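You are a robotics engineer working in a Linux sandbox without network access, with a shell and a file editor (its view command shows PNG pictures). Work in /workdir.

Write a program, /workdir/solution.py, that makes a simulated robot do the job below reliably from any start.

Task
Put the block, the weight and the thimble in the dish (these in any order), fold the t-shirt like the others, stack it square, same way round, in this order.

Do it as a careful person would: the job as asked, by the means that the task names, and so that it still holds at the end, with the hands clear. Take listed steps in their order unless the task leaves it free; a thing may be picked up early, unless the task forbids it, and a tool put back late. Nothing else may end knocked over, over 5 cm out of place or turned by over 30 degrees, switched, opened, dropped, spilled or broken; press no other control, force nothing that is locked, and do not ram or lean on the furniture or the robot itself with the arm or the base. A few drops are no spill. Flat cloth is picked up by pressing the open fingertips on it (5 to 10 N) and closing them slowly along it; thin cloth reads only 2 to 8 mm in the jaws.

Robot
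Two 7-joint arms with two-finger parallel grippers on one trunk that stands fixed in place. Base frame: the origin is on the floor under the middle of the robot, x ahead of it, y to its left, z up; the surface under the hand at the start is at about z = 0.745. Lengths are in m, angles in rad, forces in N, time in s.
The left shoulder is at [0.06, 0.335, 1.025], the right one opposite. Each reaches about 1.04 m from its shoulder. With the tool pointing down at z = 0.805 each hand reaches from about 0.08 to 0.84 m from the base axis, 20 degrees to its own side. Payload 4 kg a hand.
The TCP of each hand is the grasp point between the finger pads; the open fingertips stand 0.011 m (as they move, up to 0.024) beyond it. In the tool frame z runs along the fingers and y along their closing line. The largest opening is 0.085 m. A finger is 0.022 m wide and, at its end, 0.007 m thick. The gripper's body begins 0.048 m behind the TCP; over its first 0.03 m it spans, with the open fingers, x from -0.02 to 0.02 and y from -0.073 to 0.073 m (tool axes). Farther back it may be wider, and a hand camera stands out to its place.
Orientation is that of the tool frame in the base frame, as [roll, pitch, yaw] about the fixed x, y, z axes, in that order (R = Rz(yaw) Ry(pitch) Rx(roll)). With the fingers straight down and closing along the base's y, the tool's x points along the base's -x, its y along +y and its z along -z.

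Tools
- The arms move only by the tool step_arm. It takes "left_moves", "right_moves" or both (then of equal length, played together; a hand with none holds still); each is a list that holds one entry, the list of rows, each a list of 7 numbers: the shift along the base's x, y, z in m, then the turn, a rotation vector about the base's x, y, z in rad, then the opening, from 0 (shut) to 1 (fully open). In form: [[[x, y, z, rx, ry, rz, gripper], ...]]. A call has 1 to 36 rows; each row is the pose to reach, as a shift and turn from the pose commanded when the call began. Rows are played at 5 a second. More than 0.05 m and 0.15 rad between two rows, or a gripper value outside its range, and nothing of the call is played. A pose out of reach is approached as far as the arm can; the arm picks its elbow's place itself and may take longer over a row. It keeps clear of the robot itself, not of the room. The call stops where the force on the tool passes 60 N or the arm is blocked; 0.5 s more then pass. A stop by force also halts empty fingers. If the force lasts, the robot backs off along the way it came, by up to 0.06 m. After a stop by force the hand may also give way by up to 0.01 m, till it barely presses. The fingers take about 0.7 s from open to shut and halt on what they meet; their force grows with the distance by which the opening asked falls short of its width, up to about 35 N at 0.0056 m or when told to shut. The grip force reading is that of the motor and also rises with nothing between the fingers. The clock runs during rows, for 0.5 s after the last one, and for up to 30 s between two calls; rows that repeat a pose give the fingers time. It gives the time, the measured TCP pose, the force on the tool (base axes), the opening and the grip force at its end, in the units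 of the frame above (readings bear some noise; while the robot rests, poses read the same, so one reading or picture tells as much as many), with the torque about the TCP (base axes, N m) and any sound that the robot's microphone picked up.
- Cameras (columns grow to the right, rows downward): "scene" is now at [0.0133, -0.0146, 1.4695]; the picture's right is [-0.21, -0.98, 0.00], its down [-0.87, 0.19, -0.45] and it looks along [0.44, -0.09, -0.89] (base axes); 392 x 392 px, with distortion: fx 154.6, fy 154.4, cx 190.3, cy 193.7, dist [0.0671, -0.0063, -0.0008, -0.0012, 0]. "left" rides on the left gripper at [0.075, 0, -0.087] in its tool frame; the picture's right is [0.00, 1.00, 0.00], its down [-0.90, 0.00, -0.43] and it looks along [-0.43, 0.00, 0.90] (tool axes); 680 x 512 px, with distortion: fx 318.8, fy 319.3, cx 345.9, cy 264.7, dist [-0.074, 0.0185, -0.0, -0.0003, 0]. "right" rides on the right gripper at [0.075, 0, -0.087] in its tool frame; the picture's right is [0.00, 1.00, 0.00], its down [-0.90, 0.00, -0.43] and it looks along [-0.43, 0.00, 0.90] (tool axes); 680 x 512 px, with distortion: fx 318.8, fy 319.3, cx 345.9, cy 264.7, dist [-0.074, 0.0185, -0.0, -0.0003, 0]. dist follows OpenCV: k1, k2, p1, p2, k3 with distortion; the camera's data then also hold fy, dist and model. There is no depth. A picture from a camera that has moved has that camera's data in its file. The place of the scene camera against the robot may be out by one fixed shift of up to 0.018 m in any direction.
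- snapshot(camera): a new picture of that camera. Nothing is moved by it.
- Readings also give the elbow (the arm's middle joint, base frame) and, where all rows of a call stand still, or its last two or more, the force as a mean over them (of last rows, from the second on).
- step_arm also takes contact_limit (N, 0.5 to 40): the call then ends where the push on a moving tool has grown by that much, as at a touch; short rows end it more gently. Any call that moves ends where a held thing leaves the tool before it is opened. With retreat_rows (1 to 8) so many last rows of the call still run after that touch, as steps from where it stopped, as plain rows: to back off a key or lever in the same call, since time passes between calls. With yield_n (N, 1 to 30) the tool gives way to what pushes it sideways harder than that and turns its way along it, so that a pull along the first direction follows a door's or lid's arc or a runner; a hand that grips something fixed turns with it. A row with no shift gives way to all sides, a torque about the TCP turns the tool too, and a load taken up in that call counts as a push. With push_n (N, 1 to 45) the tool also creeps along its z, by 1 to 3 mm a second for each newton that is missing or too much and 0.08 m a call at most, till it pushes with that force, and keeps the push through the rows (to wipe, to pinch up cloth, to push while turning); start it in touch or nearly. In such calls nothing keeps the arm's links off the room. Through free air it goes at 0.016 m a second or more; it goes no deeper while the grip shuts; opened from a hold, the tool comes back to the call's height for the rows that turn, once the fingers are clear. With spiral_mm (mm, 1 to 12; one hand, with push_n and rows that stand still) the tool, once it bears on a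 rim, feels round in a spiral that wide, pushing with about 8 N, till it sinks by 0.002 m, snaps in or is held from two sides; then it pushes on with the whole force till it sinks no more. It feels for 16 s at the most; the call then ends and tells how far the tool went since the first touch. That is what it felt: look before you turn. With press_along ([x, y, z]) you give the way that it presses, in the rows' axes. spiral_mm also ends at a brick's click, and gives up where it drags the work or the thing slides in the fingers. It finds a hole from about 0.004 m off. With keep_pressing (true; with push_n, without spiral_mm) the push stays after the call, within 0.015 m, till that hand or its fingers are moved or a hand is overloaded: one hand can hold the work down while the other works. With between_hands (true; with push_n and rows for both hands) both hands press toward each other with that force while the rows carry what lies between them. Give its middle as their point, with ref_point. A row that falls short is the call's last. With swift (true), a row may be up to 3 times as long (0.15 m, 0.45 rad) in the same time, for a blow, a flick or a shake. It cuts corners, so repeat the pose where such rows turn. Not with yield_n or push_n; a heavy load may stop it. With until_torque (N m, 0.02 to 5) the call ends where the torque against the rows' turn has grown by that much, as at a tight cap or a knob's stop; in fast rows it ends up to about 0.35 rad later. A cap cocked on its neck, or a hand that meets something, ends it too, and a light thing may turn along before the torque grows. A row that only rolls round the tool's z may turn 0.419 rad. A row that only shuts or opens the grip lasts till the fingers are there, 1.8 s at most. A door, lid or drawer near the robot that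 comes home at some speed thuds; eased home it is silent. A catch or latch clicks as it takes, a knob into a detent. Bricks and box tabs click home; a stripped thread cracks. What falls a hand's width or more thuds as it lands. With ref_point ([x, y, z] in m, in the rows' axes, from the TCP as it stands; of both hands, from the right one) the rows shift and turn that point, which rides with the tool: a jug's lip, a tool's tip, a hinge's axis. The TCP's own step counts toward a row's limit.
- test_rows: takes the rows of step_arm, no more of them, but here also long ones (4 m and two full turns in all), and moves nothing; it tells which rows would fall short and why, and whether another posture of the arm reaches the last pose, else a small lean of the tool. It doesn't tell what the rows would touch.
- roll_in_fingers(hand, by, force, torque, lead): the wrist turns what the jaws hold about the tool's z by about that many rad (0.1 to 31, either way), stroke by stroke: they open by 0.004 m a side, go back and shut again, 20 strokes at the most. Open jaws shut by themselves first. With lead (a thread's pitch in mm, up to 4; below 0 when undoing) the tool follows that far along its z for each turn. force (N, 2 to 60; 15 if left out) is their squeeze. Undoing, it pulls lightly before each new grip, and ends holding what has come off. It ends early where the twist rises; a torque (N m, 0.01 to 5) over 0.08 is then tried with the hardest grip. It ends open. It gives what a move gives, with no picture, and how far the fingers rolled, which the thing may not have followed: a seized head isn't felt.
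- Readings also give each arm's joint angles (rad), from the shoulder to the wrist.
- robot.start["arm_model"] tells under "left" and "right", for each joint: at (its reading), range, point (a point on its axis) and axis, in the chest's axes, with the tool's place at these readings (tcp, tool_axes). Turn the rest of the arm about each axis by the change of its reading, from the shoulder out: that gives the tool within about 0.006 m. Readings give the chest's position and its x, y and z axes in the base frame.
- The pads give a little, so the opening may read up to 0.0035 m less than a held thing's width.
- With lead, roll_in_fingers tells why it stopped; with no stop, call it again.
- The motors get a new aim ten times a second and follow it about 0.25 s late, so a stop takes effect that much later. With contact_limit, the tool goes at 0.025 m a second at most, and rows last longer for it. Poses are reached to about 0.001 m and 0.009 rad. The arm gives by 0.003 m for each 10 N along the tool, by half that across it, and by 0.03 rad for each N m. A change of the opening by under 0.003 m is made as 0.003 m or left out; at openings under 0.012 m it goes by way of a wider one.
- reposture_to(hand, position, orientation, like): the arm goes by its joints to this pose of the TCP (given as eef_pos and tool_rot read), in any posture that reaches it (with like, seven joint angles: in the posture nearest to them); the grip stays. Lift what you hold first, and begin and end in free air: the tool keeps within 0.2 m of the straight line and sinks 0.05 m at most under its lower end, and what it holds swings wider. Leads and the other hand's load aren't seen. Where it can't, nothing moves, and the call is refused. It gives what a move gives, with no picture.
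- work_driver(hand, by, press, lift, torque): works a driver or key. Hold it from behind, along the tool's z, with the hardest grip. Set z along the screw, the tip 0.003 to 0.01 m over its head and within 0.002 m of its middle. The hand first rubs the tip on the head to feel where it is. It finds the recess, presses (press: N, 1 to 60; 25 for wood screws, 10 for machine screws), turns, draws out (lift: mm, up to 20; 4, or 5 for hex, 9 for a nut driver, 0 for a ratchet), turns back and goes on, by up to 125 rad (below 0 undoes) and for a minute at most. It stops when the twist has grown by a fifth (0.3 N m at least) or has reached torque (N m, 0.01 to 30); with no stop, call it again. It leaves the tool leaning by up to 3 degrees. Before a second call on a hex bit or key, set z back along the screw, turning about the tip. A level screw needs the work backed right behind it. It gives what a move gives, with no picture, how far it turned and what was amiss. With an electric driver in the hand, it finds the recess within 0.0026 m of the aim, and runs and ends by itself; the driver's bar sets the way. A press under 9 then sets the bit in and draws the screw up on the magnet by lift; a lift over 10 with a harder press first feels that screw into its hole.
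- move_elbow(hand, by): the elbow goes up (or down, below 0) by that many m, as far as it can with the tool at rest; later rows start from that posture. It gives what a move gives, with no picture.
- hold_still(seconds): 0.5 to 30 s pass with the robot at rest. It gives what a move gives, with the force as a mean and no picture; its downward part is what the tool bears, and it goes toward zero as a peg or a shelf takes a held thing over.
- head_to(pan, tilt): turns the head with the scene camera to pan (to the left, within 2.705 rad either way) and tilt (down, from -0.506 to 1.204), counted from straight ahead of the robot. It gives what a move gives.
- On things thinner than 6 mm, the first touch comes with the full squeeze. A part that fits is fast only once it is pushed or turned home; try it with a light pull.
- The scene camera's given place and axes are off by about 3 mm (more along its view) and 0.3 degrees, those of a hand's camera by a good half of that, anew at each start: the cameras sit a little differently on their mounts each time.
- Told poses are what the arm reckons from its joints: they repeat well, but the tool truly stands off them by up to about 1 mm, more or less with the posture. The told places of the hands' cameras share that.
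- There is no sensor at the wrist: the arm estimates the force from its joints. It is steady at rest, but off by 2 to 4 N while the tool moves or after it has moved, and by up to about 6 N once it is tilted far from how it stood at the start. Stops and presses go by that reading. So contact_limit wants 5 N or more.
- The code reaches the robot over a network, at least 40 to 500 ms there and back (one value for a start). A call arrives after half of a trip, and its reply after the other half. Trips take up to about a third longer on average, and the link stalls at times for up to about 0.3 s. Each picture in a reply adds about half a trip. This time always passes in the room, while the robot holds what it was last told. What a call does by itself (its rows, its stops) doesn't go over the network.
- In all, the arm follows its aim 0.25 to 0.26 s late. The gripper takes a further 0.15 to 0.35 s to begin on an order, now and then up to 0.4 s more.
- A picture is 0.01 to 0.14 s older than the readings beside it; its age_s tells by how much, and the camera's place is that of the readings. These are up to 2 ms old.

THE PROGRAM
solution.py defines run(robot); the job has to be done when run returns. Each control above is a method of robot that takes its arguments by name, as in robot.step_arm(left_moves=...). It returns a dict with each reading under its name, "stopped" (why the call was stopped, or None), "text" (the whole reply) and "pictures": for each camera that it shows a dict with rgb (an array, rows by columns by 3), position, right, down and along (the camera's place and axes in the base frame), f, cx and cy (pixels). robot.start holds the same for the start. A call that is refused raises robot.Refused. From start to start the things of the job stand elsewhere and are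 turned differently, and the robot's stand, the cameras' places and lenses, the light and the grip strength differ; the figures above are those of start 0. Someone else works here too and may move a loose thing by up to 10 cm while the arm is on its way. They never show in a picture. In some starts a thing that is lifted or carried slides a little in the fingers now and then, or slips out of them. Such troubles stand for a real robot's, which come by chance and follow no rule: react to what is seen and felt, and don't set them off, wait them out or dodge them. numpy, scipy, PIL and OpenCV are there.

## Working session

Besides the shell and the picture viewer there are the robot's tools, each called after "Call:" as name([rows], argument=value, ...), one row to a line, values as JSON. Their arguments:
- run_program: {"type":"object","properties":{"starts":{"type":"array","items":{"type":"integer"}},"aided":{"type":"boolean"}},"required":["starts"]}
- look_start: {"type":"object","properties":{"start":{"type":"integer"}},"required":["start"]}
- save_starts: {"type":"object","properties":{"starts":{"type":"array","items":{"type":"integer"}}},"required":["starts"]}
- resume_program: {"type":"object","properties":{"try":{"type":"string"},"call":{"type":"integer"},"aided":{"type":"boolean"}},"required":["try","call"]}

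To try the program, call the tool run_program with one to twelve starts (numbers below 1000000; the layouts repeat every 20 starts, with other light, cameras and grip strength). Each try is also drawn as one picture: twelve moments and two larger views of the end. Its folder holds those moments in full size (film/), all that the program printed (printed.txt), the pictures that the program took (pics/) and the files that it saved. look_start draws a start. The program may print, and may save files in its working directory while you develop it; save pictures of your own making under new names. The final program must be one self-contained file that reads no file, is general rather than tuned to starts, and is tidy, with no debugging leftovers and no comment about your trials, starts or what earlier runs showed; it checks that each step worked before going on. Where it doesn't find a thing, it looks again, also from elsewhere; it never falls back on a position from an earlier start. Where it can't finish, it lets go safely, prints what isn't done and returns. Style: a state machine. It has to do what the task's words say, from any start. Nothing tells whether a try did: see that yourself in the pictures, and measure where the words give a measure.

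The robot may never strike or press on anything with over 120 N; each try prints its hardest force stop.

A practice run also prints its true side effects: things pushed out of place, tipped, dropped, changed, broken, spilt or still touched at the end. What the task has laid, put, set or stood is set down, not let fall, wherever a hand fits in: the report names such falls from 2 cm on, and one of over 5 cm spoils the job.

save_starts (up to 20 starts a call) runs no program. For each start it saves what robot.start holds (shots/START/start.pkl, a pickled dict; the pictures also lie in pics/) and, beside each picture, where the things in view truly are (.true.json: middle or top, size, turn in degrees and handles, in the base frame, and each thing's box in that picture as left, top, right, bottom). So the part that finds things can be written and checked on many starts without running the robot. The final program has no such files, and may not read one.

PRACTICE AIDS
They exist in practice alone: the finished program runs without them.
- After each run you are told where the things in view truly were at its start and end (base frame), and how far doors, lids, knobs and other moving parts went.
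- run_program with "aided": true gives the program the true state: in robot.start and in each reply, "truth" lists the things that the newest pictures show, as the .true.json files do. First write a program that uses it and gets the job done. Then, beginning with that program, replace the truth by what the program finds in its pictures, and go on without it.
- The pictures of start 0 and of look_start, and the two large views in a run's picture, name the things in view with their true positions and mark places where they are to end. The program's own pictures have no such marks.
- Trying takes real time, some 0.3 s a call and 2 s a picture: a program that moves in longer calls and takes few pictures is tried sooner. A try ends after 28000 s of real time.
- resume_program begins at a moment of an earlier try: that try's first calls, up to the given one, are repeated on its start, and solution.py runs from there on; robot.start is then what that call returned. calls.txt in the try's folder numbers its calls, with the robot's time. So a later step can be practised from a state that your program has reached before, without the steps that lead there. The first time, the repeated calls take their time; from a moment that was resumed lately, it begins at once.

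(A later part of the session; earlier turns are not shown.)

View /workdir/tmp/a.png

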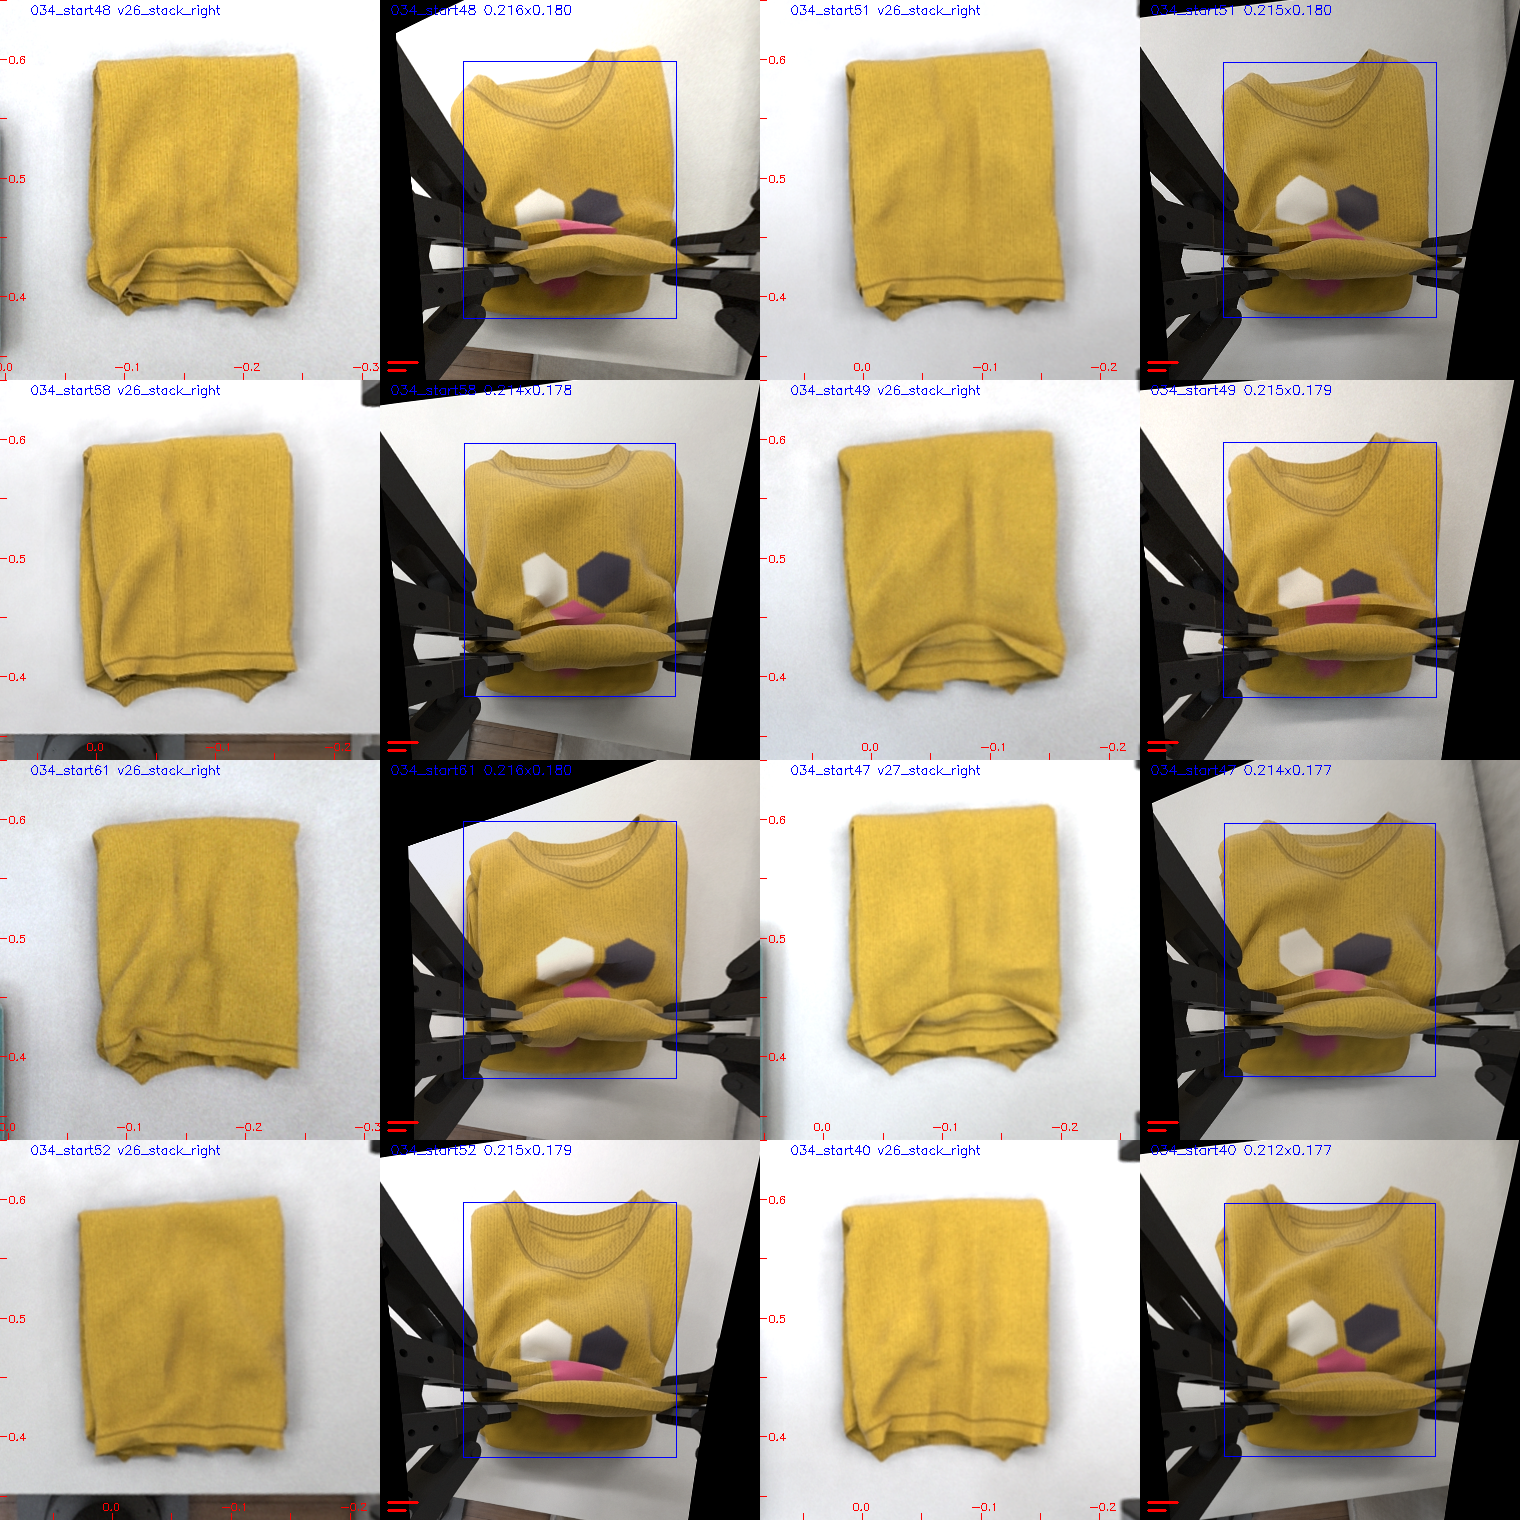

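```bash
cd /workdir; wc -l dev/core.py; sed -n 1,420p dev/core.py
```

```text
1304 dev/core.py
"""Clear the t-shirt into the dish, fold it, and stack it on the pile.

The shirt lies face down with its collar away from the robot.  Both sides are
folded in and the hem is brought up to the collar.  The packet is then turned
half round on the table, taken up by its fold with both hands, and drawn over
the pile's far edge, which leaves it face up with the collar away from the robot.

Lengths are in metres and angles in degrees; places are in the base frame.
"""
from collections import Counter
from contextlib import suppress
from dataclasses import dataclass, replace

import cv2
import numpy as np
from scipy.spatial.transform import Rotation

SIDE = {"left": 1, "right": -1}
OTHER = {"left": "right", "right": "left"}
SHOULDER = {hand: np.array([0.06, 0.335 * sign, 1.025]) for hand, sign in SIDE.items()}
TIP_BEYOND_TCP = 0.024
TIP_BEYOND_WRIST = 0.333
WRIST_NEAR, WRIST_FAR = 0.285, 0.718     # comfortable distances of a wrist from its shoulder
SHOULDER_ROOM = 0.21                     # and from the other one, seen from above
MOST_STRAIN = 0.011
OPEN = 0.085
FINGER_WIDTH = 0.022
FINGERS_DOWN = Rotation.from_matrix(np.diag([-1.0, 1.0, -1.0]))

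TABLE = 0.745
CLOTH = TABLE + 0.004
RIM = TABLE + 0.02
RIM_WIDTH = 0.006
PILE_TOP = TABLE + 0.042
CLEAR = TABLE + 0.11                     # fingertips at this height pass over everything
FOLDED_LENGTH, FOLDED_WIDTH = 0.225, 0.178


class Trouble(Exception):
    """A step did not work.  Its state is tried again, or else the earlier state `redo`."""

    def __init__(self, reason, redo=None):
        super().__init__(reason)
        self.redo = redo


class Stuck(Trouble):
    """An empty hand did not get to where it was sent."""


class Unfinished(Exception):
    """The job cannot be taken further."""


# ---------------------------------------------------------------- geometry

def unit(angle):
    return np.array([np.cos(np.radians(angle)), np.sin(np.radians(angle))])


def azimuth(vector):
    return float(np.degrees(np.arctan2(vector[1], vector[0])))


def nearest_angle(angle, near, period=360):
    return near + (angle - near + period / 2) % period - period / 2


def at_height(xy, z):
    return np.array([xy[0], xy[1], z], float)


def swing(lean):
    """The turn that makes downward fingers lean along the vector `lean`, by its length."""
    return Rotation.from_rotvec(np.radians(lean) @ [[0, -1, 0], [1, 0, 0]])


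@dataclass(frozen=True)
class Aim:
    """A hand's pose: where its shut fingertips meet, its yaw, its lean and its opening.

    The jaws close along the azimuth yaw + 90; the camera is on the side yaw + 180.
    """
    tip: np.ndarray
    yaw: float
    lean: np.ndarray
    gap: float

    @staticmethod
    def upright(xy, z, yaw, gap=OPEN):
        return Aim(at_height(xy, z), yaw, np.zeros(2), gap)

    @property
    def rotation(self):
        return swing(self.lean) * Rotation.from_euler("z", self.yaw, degrees=True) * FINGERS_DOWN

    @property
    def axes(self):
        return self.rotation.as_matrix().T

    @property
    def tcp(self):
        return self.tip - TIP_BEYOND_TCP * self.axes[2]

    @property
    def wrist(self):
        return self.tip - TIP_BEYOND_WRIST * self.axes[2]

    def with_rotation(self, rotation):
        along = rotation.as_matrix()[:, 2]
        lean = unit(azimuth(along)) * np.degrees(np.arccos(np.clip(-along[2], -1, 1)))
        yaw = azimuth((swing(lean).inv() * rotation * FINGERS_DOWN.inv()).as_matrix()[:, 0])
        return replace(self, yaw=nearest_angle(yaw, self.yaw), lean=lean)

    def tipped(self, toward, angle):
        return self.with_rotation(swing(unit(toward) * angle) * self.rotation)

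    def shifted(self, xy=(0, 0), z=0.0, **changes):
        return replace(self, tip=self.tip + at_height(xy, z), **changes)

    def backed_off(self, distance):
        return replace(self, tip=self.tip - distance * self.axes[2])

    def on_corner(self):
        """The same pose, moved so that the fingertips' lowest corner is where `tip` was."""
        across = self.axes[0] * -np.sign(self.axes[0][2])
        share = min(1.0, abs(across[2]) / 0.2)
        return replace(self, tip=self.tip - FINGER_WIDTH / 2 * across * [share, share, 1])

    def toward(self, other, share):
        return Aim(*(a + share * (b - a) for a, b in zip(vars(self).values(), vars(other).values())))


def strain(hand, wrists):
    """How far wrists at these places lie outside the arm's comfortable room; negative inside."""
    reach = np.linalg.norm(wrists - SHOULDER[hand], axis=-1)
    room = np.linalg.norm((wrists - SHOULDER[OTHER[hand]])[..., :2], axis=-1)
    return np.maximum.reduce([WRIST_NEAR - reach, reach - WRIST_FAR, SHOULDER_ROOM - room])


def reachable(hand, aim):
    """The aim, with the least added lean at which the hand can reach it."""
    if strain(hand, aim.wrist) <= MOST_STRAIN + 0.001:
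        return aim
    outward = azimuth(aim.tip - SHOULDER[hand])
    ways = unit(outward + np.array([0, 180, 30, -30, 150, -150, 60, -60, 120, -120, 90, -90])).T
    leans = np.concatenate([ways * angle for angle in range(1, 81)])
    fits = strain(hand, aim.tip - TIP_BEYOND_WRIST * swing(leans).apply(aim.axes[2])) <= 0
    if not fits.any():
        raise Trouble(f"a place is out of the {hand} hand's reach")
    return aim.with_rotation(swing(leans[fits.argmax()]) * aim.rotation)


def yaw_for(hand, xy, closing):
    """The yaw that closes the jaws along `closing` and leaves the wrist room to roll."""
    outward = azimuth(np.asarray(xy)[:2] - SHOULDER[hand][:2])
    return nearest_angle(closing + 90, outward + 105 * SIDE[hand], 180)


def edge_aim(hand, tip, heading, yaw, inward, pitch, gap=0.0):
    """A hand on a cloth edge that runs across `heading`, leaning in toward the other hand."""
    return Aim(tip, heading + yaw, unit(heading - 90 * SIDE[hand]) * inward, gap).tipped(heading, pitch)


def edge_leans(hand, tip, heading, inward, pitch):
    """The leans nearest to (inward, pitch) at which `tip` is within reach, or None."""
    inwards, pitches = np.meshgrid(inward + np.arange(-10.0, 26), np.arange(-35.0, 91))
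    i, p = np.radians(inwards)[..., None], np.radians(pitches)[..., None]
    along = (np.cos(i) * (np.sin(p) * at_height(unit(heading), 0) - np.cos(p) * [0, 0, 1])
             + np.sin(i) * at_height(unit(heading - 90 * SIDE[hand]), 0))
    strains = strain(hand, tip - TIP_BEYOND_WRIST * along)
    cost = (2 * (inwards - inward)) ** 2 + (pitches - pitch) ** 2 + (4000 * np.maximum(strains, 0)) ** 2
    cost[strains > MOST_STRAIN] = np.inf
    best = np.unravel_index(cost.argmin(), cost.shape)
    return (inwards[best], pitches[best]) if np.isfinite(cost[best]) else None


@dataclass(frozen=True)
class EdgeHold:
    """A cloth edge held between both hands."""
    half_span: float
    yaw: dict
    inward: dict

    def tip(self, hand, middle, z, heading):
        corner = FINGER_WIDTH / 2 * np.sin(np.radians(self.inward[hand]))
        return at_height(middle + unit(heading + 90) * SIDE[hand] * self.half_span, z + corner)

    def reaches(self, middle, z, heading):
        return all(edge_leans(hand, self.tip(hand, middle, z, heading), heading, self.inward[hand], 0)
                   for hand in SIDE)

    def paths(self, stations, right_stations=None):
        """Both hands' aims for the stations (middle, height, heading, pitch) of the edge."""
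        paths = {hand: [] for hand in SIDE}
        for pair in zip(stations, right_stations or stations):
            pitch = pair[0][3]
            for hand, (middle, z, heading, _) in zip(SIDE, pair):
                tip = self.tip(hand, middle, z, heading)
                leans = edge_leans(hand, tip, heading, self.inward[hand], pitch)
                if leans is None:
                    raise Trouble(f"the cloth would be out of the {hand} hand's reach")
                pitch = min(leans[1], 60)
                paths[hand].append(edge_aim(hand, tip, heading, self.yaw[hand], *leans))
        return paths


@dataclass(frozen=True)
class Patch:
    """A rectangle on the table; `length` lies along `heading`."""
    centre: np.ndarray
    heading: float
    length: float
    width: float

    @staticmethod
    def around(points, heading=None):
        """The least rectangle around the points: along `heading`, or else along its long side."""
        centre, (a, b), angle = cv2.minAreaRect(points.astype(np.float32))
        if heading is None:
            best = nearest_angle(angle if a > b else angle + 90, 0, 180)
        else:
            best = nearest_angle(angle, heading, 90)
        if abs(nearest_angle(best - angle, 0, 180)) > 45:
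            a, b = b, a
        return Patch(np.array(centre), best, a, b)

    @property
    def ahead(self):
        return unit(self.heading)

    @property
    def aside(self):
        return unit(self.heading + 90)

    def point(self, along, across=0.0):
        return self.centre + along * self.ahead + across * self.aside

    def turned(self, angle, about):
        """The rectangle turned about the point on its axis that lies `about` ahead of its centre."""
        return replace(self, centre=self.point(about) - about * unit(self.heading + angle),
                       heading=self.heading + angle)

    def local(self, points):
        return (points - self.centre) @ np.column_stack([self.ahead, self.aside])

    def distance(self, points):
        """How far the points lie outside; negative inside."""
        return (np.abs(self.local(points)) - [self.length / 2, self.width / 2]).max(axis=-1)


# ---------------------------------------------------------------- pictures

class View:
    """A picture with its camera, balanced so that the table is grey."""

    def __init__(self, picture, white, aim=None):
        self.picture = picture
        self.rgb = picture["rgb"].astype(np.float32) / white.astype(np.float32)
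        self.free = np.ones(self.rgb.shape[:2], np.uint8)
        if aim is not None:
            self.hide_gripper(aim)

    @staticmethod
    def table_colour(picture):
        rgb = picture["rgb"].reshape(-1, 3).astype(float)
        bright = rgb.max(axis=1)
        grey = (np.ptp(rgb, axis=1) < 0.22 * bright) & (bright > 0.6 * np.percentile(bright, 90))
        return np.median(rgb[grey], axis=0) if grey.mean() > 0.03 else np.full(3, 200.0)

    def project(self, points):
        pic = self.picture
        x, y, z = ((points - pic["position"]) @ np.asarray(pic[axis]) for axis in ("right", "down", "along"))
        z = np.maximum(z, 1e-3)
        x, y = x / z, y / z
        shrink = 2.5 / np.maximum(np.hypot(x, y), 2.5)
        x, y = x * shrink, y * shrink
        k1, k2, p1, p2, k3 = pic.get("dist", np.zeros(5))
        r2 = x * x + y * y
        radial = 1 + r2 * (k1 + r2 * (k2 + r2 * k3))
        u = x * radial + 2 * p1 * x * y + p2 * (r2 + 2 * x * x)
        v = y * radial + p1 * (r2 + 2 * y * y) + 2 * p2 * x * y
        return np.stack([pic["f"] * u + pic["cx"], pic.get("fy", pic["f"]) * v + pic["cy"]], axis=-1)

    def hide_gripper(self, aim):
        inner, end = aim.gap / 2 - 0.003, finger_end(aim.gap) + 0.004
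        pad = [(0.014, inner, end), (0.014, inner + 0.016, end), (0.014, inner, -0.03),
               (0.016, inner + 0.026, -0.015)]
        links = [(0.014, inner, -0.022), (0.016, inner + 0.026, -0.012), (0.021, 0.08, -0.05),
                 (0.023, 0.08, -0.08), (0.023, min(inner, 0.004), -0.075)]
        body = [(0.024, 0.045, -0.052), (0.024, 0, -0.052), (0.04, 0.045, -0.08), (0.04, 0, -0.08)]
        for part in (pad, links, body):
            for sign in (1, -1):
                corners = np.array([(x * flip, y * sign, z) for x, y, z in part for flip in (1, -1)])
                pixels = self.project(aim.tcp + corners @ aim.axes).astype(np.int32)
                cv2.fillConvexPoly(self.free, cv2.convexHull(pixels), 0)


def finger_end(gap):
    """How far the fingertips stand beyond the TCP; they swing back as the jaws open."""
    link = 0.0572
    return TIP_BEYOND_TCP - link + np.sqrt(link ** 2 - (gap / 2 - 0.005) ** 2)


class Plan:
    """A square of a level plane as a view shows it, drawn as if from straight above."""

    def __init__(self, view, centre, z, reach, cell=0.0015):
        steps = np.arange(-reach, reach, cell)
        self.cell = cell
        self.xy = np.asarray(centre)[:2] + np.stack(np.meshgrid(steps, steps, indexing="ij"), axis=-1)
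        pixels = view.project(np.dstack([self.xy, np.full(self.xy.shape[:2], z)])).astype(np.float32)
        self.seen = cv2.remap(view.free, pixels, None, cv2.INTER_NEAREST) > 0
        rgb = cv2.remap(view.rgb, pixels, None, cv2.INTER_LINEAR, borderMode=cv2.BORDER_REPLICATE)
        red, green, blue = cv2.split(cv2.GaussianBlur(rgb, (0, 0), 0.7))
        self.bright = np.maximum.reduce([red, green, blue]) + 0.02
        self.yellowness = (np.minimum(red, green) - blue) / self.bright
        self.warmth = (red - blue) / self.bright
        self.cloth = self.seen & (self.yellowness > 0.27)
        self.teal = self.seen & ((np.minimum(green, blue) - red) / self.bright > 0.2)
        self.colourless = self.seen & (np.abs(self.warmth) < 0.25) & (self.yellowness < 0.2) & ~self.teal

    def disc(self, diameter):
        size = 2 * int(round(diameter / self.cell / 2)) + 1
        return cv2.getStructuringElement(cv2.MORPH_ELLIPSE, (size, size))

    def blobs(self, mask, thinnest, least, most=np.inf):
        """The mask's parts with areas in the range, holes filled and thin bits dropped, largest first."""
        mask = cv2.morphologyEx(mask.astype(np.uint8), cv2.MORPH_OPEN, self.disc(thinnest))
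        contours, hierarchy = cv2.findContours(mask, cv2.RETR_CCOMP, cv2.CHAIN_APPROX_SIMPLE)
        parts = []
        for index, contour in enumerate(contours):
            if hierarchy[0, index, 3] < 0 and least <= cv2.contourArea(contour) * self.cell ** 2 <= most:
                parts.append(cv2.drawContours(np.zeros_like(mask), [contour], 0, 1, cv2.FILLED) > 0)
        return sorted(parts, key=lambda part: -part.sum())

    def ring(self, part, width):
        return (cv2.dilate(part.astype(np.uint8), self.disc(2 * width)) > 0) & ~part

    def whole(self, part):
        return self.seen[self.ring(part, 0.003)].mean() > 0.97

    def cloth_at(self, xy, least=0.012):
        """The piece of cloth that lies nearest to xy."""
        parts = self.blobs(self.cloth, 0.003, least)
        if not parts:
            raise Trouble("no cloth is in sight")
        return min(parts, key=lambda part: np.linalg.norm(self.xy[part] - xy, axis=1).min())


def fit_edge(points, origin, outward, span):
    """The line through the outermost points within `span` to either side of origin.

    Returns its point level with origin and the azimuth of its outward normal.
    """
    across = (points - origin) @ unit(outward + 90)
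    along = (points - origin) @ unit(outward)
    middles = np.arange(-span + 0.002, span, 0.004)
    rim = np.array([(middle, along[strip].max()) for middle in middles
                    if (strip := np.abs(across - middle) <= 0.002).any()]).reshape(-1, 2)
    if len(rim) < max(3, len(middles) / 3):
        raise Trouble("an edge of the cloth is not in sight")
    first, second = np.triu_indices(len(rim), max(1, len(rim) // 3))
    slope = np.median((rim[second, 1] - rim[first, 1]) / (rim[second, 0] - rim[first, 0]))
    offset = np.median(rim[:, 1] - slope * rim[:, 0])
    return origin + offset * unit(outward), outward - float(np.degrees(np.arctan(slope)))


def extreme(points, direction):
    """The middle of the points that lie farthest along the azimuth."""
    along = points @ unit(direction)
    return points[along > along.max() - 0.001].mean(axis=0)


def fit_patch(points, heading):
    """A folded garment's rectangle, from its two long edges and its ends."""
    rough = Patch.around(points, heading)
    (left, to_left), (right, to_right) = (
        fit_edge(points, rough.centre, rough.heading + 90 * sign, 0.36 * rough.length) for sign in (1, -1))
    heading = (to_left + to_right) / 2
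    middle = (left + right) / 2
    start, end = np.percentile((points - middle) @ unit(heading), [0.05, 99.95])
    return Patch(middle + unit(heading) * (start + end) / 2, heading, end - start, np.linalg.norm(left - right))


@dataclass(frozen=True)
class Flank:
    """One side of a shirt that is still spread: its seam and its cuff."""
    hem_corner: np.ndarray
    heading: float
    cuff: np.ndarray
    cuff_outward: float

    @staticmethod
    def find(points, sign, heading):
        """The flank on that side, or None if no sleeve stands out there."""
        corner = extreme(points, heading + 135 * sign)
        seam, outward = fit_edge(points, corner + 0.11 * unit(heading), heading + 90 * sign, 0.09)
        heading = outward - 90 * sign
        corner = seam + unit(heading) * ((corner - seam) @ unit(heading))
        sleeve = points[(points - seam) @ unit(outward) > 0.015]
        if len(sleeve) < 0.025 * len(points):
            return None
        upper, lower = extreme(sleeve, heading + 70 * sign), extreme(sleeve, heading + 165 * sign)
        cuff, cuff_outward = fit_edge(sleeve, (upper + lower) / 2, azimuth(upper - lower) + 90 * sign, 0.03)
        return Flank(corner, heading, cuff, cuff_outward)


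def find_block(view, near):
    plan = Plan(view, near, TABLE + 0.024, 0.3)
    wood = plan.seen & (plan.warmth > 0.17) & (plan.yellowness > 0.05) & (plan.yellowness < 0.33)
    for part in plan.blobs(wood & (plan.warmth < 0.56), 0.016, 0.004, 0.013):
        patch = Patch.around(plan.xy[part])
        if 0.12 < patch.length < 0.2 and 0.035 < patch.width < 0.085 and plan.whole(part):
            yield patch


def find_weight(view, near):
    """A dark round spot; where shadows make that too large, only darker or greyer parts count."""
    plan = Plan(view, near, TABLE + 0.009, 0.3)
```

```bash
cd /workdir; sed -n 420,860p dev/core.py
```

```text
    plan = Plan(view, near, TABLE + 0.009, 0.3)
    shade = plan.bright / np.percentile(plan.bright[plan.seen], 70)
    darks = [(shade < 0.3) | ((shade < darkest) & (plan.yellowness < 0.25)) for darkest in (0.66, 0.52, 0.4)]
    for dark in darks + [darks[1] & (plan.warmth < 0.2)]:
        found = False
        for part in plan.blobs(dark & plan.seen & ~plan.teal, 0.009, 0.0009, 0.004):
            patch = Patch.around(plan.xy[part])
            on_table = (plan.teal | (shade > 0.45))[plan.ring(part, 0.015)].mean() > 0.6
            if 0.033 < patch.width < 0.06 and patch.length < 0.085 and on_table and plan.whole(part):
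                depth = cv2.distanceTransform(part.astype(np.uint8), cv2.DIST_L2, cv2.DIST_MASK_PRECISE)
                found = True
                yield Patch(plan.xy[depth > 0.9 * depth.max()].mean(axis=0), 0.0, 0.044, 0.044)
        if found:
            return


def find_thimble(view, near):
    found = list(thimble_on_colour(view, near))
    return found + [patch for patch in thimble_on_table(view, near)
                    if all(other.distance(patch.centre) > 0.01 for other in found)]


def thimble_on_colour(view, near):
    """Its sides mirror the cloth or the dish, but its top is bright and colourless."""
    plan = Plan(view, near, TABLE + 0.024, 0.25, 0.001)
    level = np.percentile(plan.bright[plan.seen], 50)
    for part in plan.blobs(plan.colourless, 0.004, 0.00003, 0.0007):
        ring = plan.ring(part, 0.008)
        shine = plan.bright[part].max()
        if shine > 0.7 * level and plan.seen[ring].all() and (plan.cloth | plan.teal)[ring].mean() > 0.6:
            top = part & (plan.bright > 0.6 * shine)
            yield Patch(plan.xy[top].mean(axis=0), 0.0, 0.021, 0.021)


def thimble_on_table(view, near):
    """On the bare table it is a small patch of sharp edges that run in all directions."""
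    plan = Plan(view, near, TABLE + 0.014, 0.2, 0.001)
    level = np.percentile(plan.bright[plan.seen], 70)
    usable = plan.seen & (np.abs(plan.warmth) < 0.4) & ~plan.cloth & ~plan.teal
    for part in plan.blobs(plan.bright < 0.4 * level, 0.006, 0.0005):
        usable &= ~(part | plan.ring(part, 0.004))
    usable = cv2.erode(usable.astype(np.uint8), plan.disc(0.004))
    light = np.log(cv2.GaussianBlur(plan.bright, (0, 0), 0.8))
    slopes = [cv2.Sobel(light, cv2.CV_32F, *order, scale=1 / 8) * usable for order in ((1, 0), (0, 1))]
    weight = 1 / np.maximum(np.hypot(*slopes), 0.06)
    xx, xy, yy = (cv2.GaussianBlur(a * b * weight, (0, 0), 7)
                  for a, b in ((slopes[0], slopes[0]), slopes, (slopes[1], slopes[1])))
    edges = (xx + yy) / 2 - np.hypot((xx - yy) / 2, xy)
    for row, column in np.argwhere((edges > 0.009) & (edges == cv2.dilate(edges, plan.disc(0.04)))):
        away = np.linalg.norm(plan.xy - plan.xy[row, column], axis=-1)
        ring = (away > 0.022) & (away < 0.034)
        ground = plan.cloth | plan.teal | (plan.colourless & (plan.bright > 0.55 * level))
        if plan.seen[away < 0.02].all() and ground[ring].mean() > 0.84 and usable[away < 0.008].mean() > 0.6:
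            spot = (away < 0.015) & (edges > 0.6 * edges[row, column])
            yield Patch(plan.xy[spot].mean(axis=0), 0.0, 0.021, 0.021)


def find_dish(view, near):
    plan = Plan(view, near, TABLE + 0.017, 0.35, 0.002)
    teal = cv2.morphologyEx(plan.teal.astype(np.uint8), cv2.MORPH_CLOSE, plan.disc(0.02))
    for part in plan.blobs(teal, 0.006, 0.008):
        yield Patch.around(plan.xy[part]), plan.whole(part)


def refit_dish(view, dish):
    """Where a dish of known size lies, from as much of it as shows past the fingers and their load."""
    plan = Plan(view, dish.centre, TABLE + 0.017, 0.26, 0.002)
    bare = plan.seen & (np.abs(plan.warmth) < 0.12) & (plan.bright > 0.4)
    for part in plan.blobs(bare, 0.002, 0, 0.003):
        bare &= ~part
    evidence = plan.teal.astype(np.float32) - (bare | (plan.seen & (plan.yellowness > 0.38)))
    steps = plan.xy - plan.xy[len(plan.xy) // 2, len(plan.xy) // 2]
    margin = int((0.26 - 0.135) / plan.cell)
    fits = []
    for heading in dish.heading + np.arange(-30, 30.1, 1.5):
        stencil = replace(dish, centre=np.zeros(2), heading=heading).distance(steps[margin:-margin, margin:-margin])
        scores = cv2.matchTemplate(evidence, np.clip(0.5 - stencil / plan.cell, 0, 1).astype(np.float32), cv2.TM_CCORR)
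        row, column = np.unravel_index(scores.argmax(), scores.shape)
        shift = plan.cell * (np.array([row, column]) - margin)
        fits.append((scores.max(), replace(dish, centre=dish.centre + shift, heading=heading)))
    score, best = max(fits, key=lambda fit: fit[0])
    return best if score * plan.cell ** 2 > 0.004 else None


@dataclass(frozen=True)
class Thing:
    """A loose thing: how it is found, its size, how low it is gripped and its place in the dish."""
    name: str
    find: callable
    length: float
    width: float
    height: float
    tip_height: float
    slot: tuple

    @property
    def oblong(self):
        return self.length > 2 * self.width

    def at(self, centre, heading):
        return Patch(centre, heading, self.length, self.width)

    def axis(self, patch):
        """Points along its middle line."""
        return np.array([patch.point(share * (self.length - self.width)) for share in np.linspace(-0.5, 0.5, 5)])

    def finger_marks(self, centre, closing, gap):
        """Points under the two fingers, on their way in from that gap."""
        outs = np.linspace(self.width / 2 + 0.003, gap / 2 + 0.009, 6)
        return np.array([centre + sign * out * unit(closing) + side * unit(closing + 90)
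                         for sign in (1, -1) for out in outs for side in np.linspace(-0.5, 0.5, 5) * FINGER_WIDTH])


THINGS = (
    Thing("block", find_block, 0.15, 0.045, 0.035, TABLE + 0.009, (0.0, 0.022)),
    Thing("weight", find_weight, 0.044, 0.044, 0.036, TABLE + 0.006, (-0.04, -0.027)),
    Thing("thimble", find_thimble, 0.021, 0.021, 0.024, TABLE + 0.007, (0.05, -0.028)),
)


# ---------------------------------------------------------------- the robot

class Arms:
    """The two arms and their cameras."""

    def __init__(self, robot):
        self.robot = robot
        self.reading = robot.start
        self.yaw = {hand: self.wound_yaw(hand) for hand in SIDE}
        self.gap = {hand: min(OPEN, self.width(hand)) for hand in SIDE}
        self.white = {camera: View.table_colour(picture) for camera, picture in robot.start["pictures"].items()}

    def wound_yaw(self, hand):
        """The hand's yaw, roughly, counting the turns that its last joint is wound by."""
        forearm = azimuth(np.subtract(self.reading[f"{hand}_eef_pos"], self.reading[f"{hand}_elbow"]))
        return forearm + SIDE[hand] * (180 - np.degrees(self.reading[f"{hand}_joint angles"][6]))

    def width(self, hand):
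        return self.reading[f"{hand}_grip_width"]

    def now(self, hand):
        rotation = Rotation.from_euler("xyz", self.reading[f"{hand}_tool_rot"])
        tip = self.reading[f"{hand}_eef_pos"] + TIP_BEYOND_TCP * rotation.as_matrix()[:, 2]
        return Aim(tip, self.yaw[hand], np.zeros(2), self.gap[hand]).with_rotation(rotation)

    def view(self, camera, picture=None):
        if picture is None:
            picture = self.robot.snapshot(camera=camera)["pictures"][camera]
        white = self.white.setdefault(camera, View.table_colour(picture))
        aim = replace(self.now(camera), gap=self.width(camera)) if camera in SIDE else None
        return View(picture, white, aim)

    def move(self, paths, step=0.04, rows=1, rest=0, **options):
        """Take the hands through their aims together.  Returns whether they got to the end."""
        plans = {hand: [self.now(hand)] for hand in paths}
        for index in range(max(map(len, paths.values()))):
            legs = {hand: (plans[hand][-1], reachable(hand, path[min(index, len(path) - 1)]))
                    for hand, path in paths.items()}
            count = max(max(rows, np.linalg.norm(b.tip - a.tip) / step,
                            (abs(b.yaw - a.yaw) + np.linalg.norm(b.lean - a.lean)) / 8)
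                        for a, b in legs.values())
            for hand, (a, b) in legs.items():
                plans[hand] += [a.toward(b, share) for share in np.linspace(0, 1, int(np.ceil(count)) + 1)[1:]]
        plans = {hand: plan + plan[-1:] * rest for hand, plan in plans.items()}
        for first in range(0, len(next(iter(plans.values()))) - 1, 36):
            if not self.play({hand: plan[first:first + 37] for hand, plan in plans.items()}, options):
                return False
        return True

    def play(self, plans, options):
        moves = {}
        for hand, (start, *aims) in plans.items():
            origin, back = start.tcp, start.rotation.inv()
            moves[f"{hand}_moves"] = [[[*map(float, aim.tcp - origin), *map(float, (aim.rotation * back).as_rotvec()),
                                       float(np.clip(aim.gap / OPEN, 0, 1))] for aim in aims]]
        self.reading = self.robot.step_arm(**moves, **options)
        arrived = not self.reading["stopped"]
        for hand, plan in plans.items():
            reached = self.now(hand)
            nearest = min(plan, key=lambda aim: np.linalg.norm(aim.tip - reached.tip)
                          + 0.1 * (aim.rotation * reached.rotation.inv()).magnitude())
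            self.yaw[hand], self.gap[hand] = nearest.yaw, plan[-1].gap
            arrived &= np.linalg.norm(reached.tip - plan[-1].tip) < (0.04 if "push_n" in options else 0.015)
        return arrived

    def go(self, paths, **how):
        """Move empty hands.  They stop once when they leave cloth that they pressed, so try twice."""
        if not (self.move(paths, **how) or self.move(paths, **how)):
            raise Stuck("a hand was stopped on its way")

    def travel(self, goals):
        """Bring empty hands to their goals, rising clear of the table first."""
        paths = {}
        for hand, goal in goals.items():
            now = self.now(hand)
            paths[hand] = [now.shifted(z=max(0.0, CLEAR - now.tip[2])),
                           goal.shifted(z=max(0.0, CLEAR - goal.tip[2])), goal]
        self.go(paths, rest=1)

    def reposture(self, hand, aim):
        """Go to the aim by the joints, in a posture like that of the start."""
        self.reading = self.robot.reposture_to(
            hand=hand, position=aim.tcp.tolist(), orientation=aim.rotation.as_euler("xyz").tolist(),
            like=list(map(float, self.robot.start[f"{hand}_joint angles"])))
        self.yaw[hand] = self.wound_yaw(hand)

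    def set_gap(self, gaps, rest=1):
        self.move({hand: [replace(self.now(hand), gap=gap)] for hand, gap in gaps.items()}, rest=rest)

    def press(self, hands, force):
        self.move({hand: [self.now(hand)] for hand in hands}, rows=5, push_n=force)

    def look_down(self, hand, xy, height, yaw):
        """A view in which the place xy lies in the middle of the part that the fingers leave free."""
        self.travel({hand: Aim.upright(xy + unit(yaw) * (0.05 - 0.2 * height), TABLE + height, yaw)})
        return self.view(hand)


@dataclass(frozen=True)
class Pinch:
    """A place on a cloth's edge, and the hand's pose for pinching it up."""
    edge: np.ndarray
    outward: float
    bite: float              # how far in from the edge the inner finger stands
    pose: Aim
    thinnest: float          # the least that the jaws read with all layers between them
    height: float = CLOTH

    @property
    def inner(self):
        return self.edge - self.bite * unit(self.outward)

    @property
    def aim(self):
        middle = self.inner + self.pose.gap / 2 * unit(self.outward)
        return replace(self.pose, tip=at_height(middle, CLOTH)).on_corner()


class Laying:
    """The way of the packet, hanging by its fold from both hands, from the table onto the pile."""

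    BITE = 0.042
    HOLD = EdgeHold(0.38 * FOLDED_WIDTH, {"left": 90, "right": -270}, {"left": 42, "right": 0})
    SHUT = replace(HOLD, half_span=0.058)        # the leaning fingers creep inward as they pinch
    LOWEST = PILE_TOP + FOLDED_LENGTH - BITE - 0.04

    def __init__(self, hold, packet, middle, pile):
        self.hold, self.packet, self.middle, self.pile = hold, packet, middle, pile
        self.beyond = pile.length / 2 + self.reach(pile, hold)
        self.high = PILE_TOP + packet.length - self.BITE + 0.04
        self.uneven = 0.0            # how much more of the cloth the left hand has bitten off than the right

    @classmethod
    def reach(cls, pile, hold=SHUT):
        """How far past the pile's far edge the packet can be lowered, up to as far as is of use."""
        return next((past for past in np.arange(0.05, -0.12, -0.002)
                     if hold.reaches(pile.point(pile.length / 2 + past), cls.LOWEST, pile.heading)), -0.12)

    @classmethod
    def hold_for(cls, pile, beyond):
        """The left hand leans inward no more than it will have to over the pile."""
        tip = cls.SHUT.tip("left", pile.point(beyond), cls.LOWEST, pile.heading)
        needed, _ = edge_leans("left", tip, pile.heading, 30, 30) or (42, 0)
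        return replace(cls.HOLD, inward={"left": float(np.clip(needed, 30, 42)), "right": 0})

    def lift(self):
        packet = self.packet
        return self.hold.paths([(self.middle - back * packet.ahead, z, packet.heading, pitch) for back, z, pitch in (
            (0.03, TABLE + 0.075, -10), (0.06, TABLE + packet.length - self.BITE, 0), (0.06, self.high, 0))])

    def carry(self):
        start, end = self.middle - 0.06 * self.packet.ahead, self.pile.point(self.beyond)
        return self.hold.paths([(start + share * (end - start), self.high,
                                 self.packet.heading + share * (self.pile.heading - self.packet.heading), 30 * share)
                                for share in np.linspace(0, 1, 9)[1:]])

    def over_pile(self, numbers):
        """The paths through these stations, of which the first hangs high beyond the pile and the last lies on it."""
        sides = []
        for sign in SIDE.values():
            bite = self.BITE + sign * self.uneven / 2
            drop, far, end = self.packet.length - bite, self.pile.length / 2, bite - self.packet.length / 2 + 0.004
            stations = [(self.beyond, drop + 0.04, 30), (self.beyond, drop - 0.022, 30),
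                        (min(self.beyond, far - 0.008), drop - 0.037, 30), (min(self.beyond, far - 0.058), drop - 0.062, 30),
                        (end + 0.082, 0.085, 25), (end + 0.042, 0.05, 20), (end, 0.028, 10)]
            sides.append([(self.pile.point(along), PILE_TOP + z, self.pile.heading, pitch)
                          for along, z, pitch in (stations[number] for number in numbers)])
        return self.hold.paths(*sides)

    def lower(self):
        return self.over_pile([1])

    def wipe(self):
        """The pile's far edge wipes the hanging halves flat as they are drawn over it."""
        return self.over_pile([2, 3, 4, 5, 6])

    def peel(self):
        return self.over_pile([5, 4, 3, 0])


# ---------------------------------------------------------------- the job

class Job:
    """The state machine.  Each state does one step, checks it, and names the next state."""

    TRIES = 6

    def __init__(self, robot):
        self.arms = Arms(robot)
        self.waiting = list(THINGS)
        self.folded = self.stacked = False
        self.places = {}
        self.shirt = self.dish = self.pile = self.pile_home = self.body_width = None

    def not_done(self):
        return ([f"the {thing.name} is not in the dish" for thing in self.waiting]
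                + ["the t-shirt is not folded"] * (not self.folded)
                + ["the t-shirt is not stacked square on the pile"] * (not self.stacked))

    def run(self, state):
        setbacks = Counter()
        while state is not None:
            try:
                state = state()
            except (Trouble, self.arms.robot.Refused) as trouble:
                print(f"{state.__name__}: {trouble}")
                step = state.__name__, len(self.waiting)
                setbacks[step] += 1
                if setbacks[step] == self.TRIES:
                    raise Unfinished(trouble) from trouble
                self.let_go()
                if isinstance(trouble, Stuck) and self.shirt:
                    self.untangle()
                state = getattr(trouble, "redo", None) or state

    def let_go(self):
        """Set down whatever is held, open, and rise."""
        arms = self.arms
        troubles = Trouble, arms.robot.Refused
        holding = [hand for hand in SIDE if arms.gap[hand] == 0 and arms.width(hand) > 0.0005]
        if holding:
            with suppress(*troubles):
                arms.move({hand: [replace(arms.now(hand), tip=at_height(arms.now(hand).tip, CLOTH))]
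                           for hand in holding}, step=0.01, contact_limit=6)
            with suppress(*troubles):
                arms.set_gap({hand: min(OPEN, arms.width(hand) + 0.02) for hand in holding})
        for hand in [*SIDE] * 2:
            now = arms.now(hand)
            if now.tip[2] < CLEAR - 0.01:
                with suppress(*troubles):
                    arms.move({hand: [now.shifted(z=CLEAR - now.tip[2])]})

    def parked(self, hand):
        """Out of the other arm's way: the left hand past the dish, the right one over the pile."""
        spot = np.array([0.4, self.shirt.centre[1] + (0.5 if hand == "left" else -0.4)])
        return Aim.upright(spot, TABLE + 0.24, azimuth(spot - SHOULDER[hand][:2]) + 60 * SIDE[hand])

    def park(self, hand):
        if np.linalg.norm(self.arms.now(hand).tip - self.parked(hand).tip) > 0.06:
            self.arms.travel({hand: self.parked(hand)})

    def untangle(self):
        """Part the arms, one at a time, and unwind one that is at the end of a joint."""
        for unwind in (False, True):
            for hand in ("right", "left"):
                try:
                    self.park(hand)
                except Stuck:
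                    if unwind:
                        with suppress(self.arms.robot.Refused):
                            self.arms.reposture(hand, self.parked(hand))

    # -- finding things

    def survey(self):
        """Find the shirt roughly, then the dish, the pile and the loose things from above it."""
        arms = self.arms
        for pan in (None, 0.0, -0.6, 0.6):
            if pan is not None:
                arms.travel({hand: Aim.upright((0.45, 0.35 * sign), 1.08, 30 * sign) for hand, sign in SIDE.items()})
                arms.robot.head_to(pan=pan, tilt=1.05)
            plans = [Plan(arms.view(camera), (0.6, 0), CLOTH, 0.8, 0.005) for camera in ("scene", *SIDE)]
            cloth = cv2.blur(np.any([plan.cloth for plan in plans], axis=0).astype(np.float32), (81, 81))
            if cloth.max() > 0.5:
                break
        else:
            raise Trouble("the t-shirt is not in sight")
        self.shirt = Patch(plans[0].xy[cloth > 0.97 * cloth.max()].mean(axis=0), 0.0, 0.44, 0.5)
        view = self.look_at_spread_shirt()[0]
        self.find_pile(view)
        for thing in THINGS:
            if patch := self.sight(thing, view, self.shirt.centre):
                self.places[thing] = patch
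        self.dish = next((dish for dish, _ in find_dish(view, self.shirt.point(0, 0.25))), None)
        return self.seek_dish

    def look_at_spread_shirt(self):
        """A view from high above, and the points that the shirt covers in it."""
        self.park("left")
        for _ in range(3):
            view = self.arms.look_down("right", self.shirt.point(-0.03), 0.36, -3)
            plan = Plan(view, self.shirt.centre, CLOTH - 0.001, 0.42)
            points = plan.xy[plan.cloth_at(self.shirt.centre, 0.05)]
            left, right = (extreme(points, self.shirt.heading + 135 * sign) for sign in (1, -1))
            heading = azimuth(left - right) - 90
            before, hem = self.shirt.centre, (left + right) / 2
            self.shirt = replace(self.shirt, centre=hem + unit(heading) * self.shirt.length / 2, heading=heading)
            if np.linalg.norm(self.shirt.centre - before) < 0.05:
                return view, points
        raise Trouble("the whole t-shirt does not come into view")

    def find_pile(self, view):
        plan = Plan(view, self.shirt.centre, TABLE + 0.03, 0.7, 0.003)
        for part in plan.blobs(plan.cloth, 0.05, 0.012, 0.08):
            if self.shirt.distance(plan.xy[part].mean(axis=0)) > 0:
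                self.pile = Patch.around(plan.xy[part], self.shirt.heading)
                return

    def look_at_dish(self, near):
        self.park("right")
        for offset in ((0, 0), (0, 0), (0.15, 0.1), (-0.05, 0.15), (0.25, -0.1)):
            view = self.arms.look_down("left", near + offset, 0.2, 90)
            for dish, whole in find_dish(view, near + offset):
                near = dish.centre
                if whole:
                    self.dish = dish
                    return view
        raise Trouble("the dish is not in sight")

    def others(self, thing):
        return {other: patch for other, patch in self.places.items() if other is not thing}

    def sight(self, thing, view, near):
        """The thing as the view shows it nearest to `near`, leaving out spots on the pile or on larger things."""
        taken = [patch for other, patch in self.others(thing).items() if other.width > 2 * thing.width]
        found = [patch for patch in thing.find(view, near)
                 if all(other.distance(patch.centre) > 0.005 for other in taken + [self.pile] if other)]
        return min(found, key=lambda patch: np.linalg.norm(patch.centre - near), default=None)

    def search(self, thing):
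        """Look for the thing where it was last, then from other places."""
```

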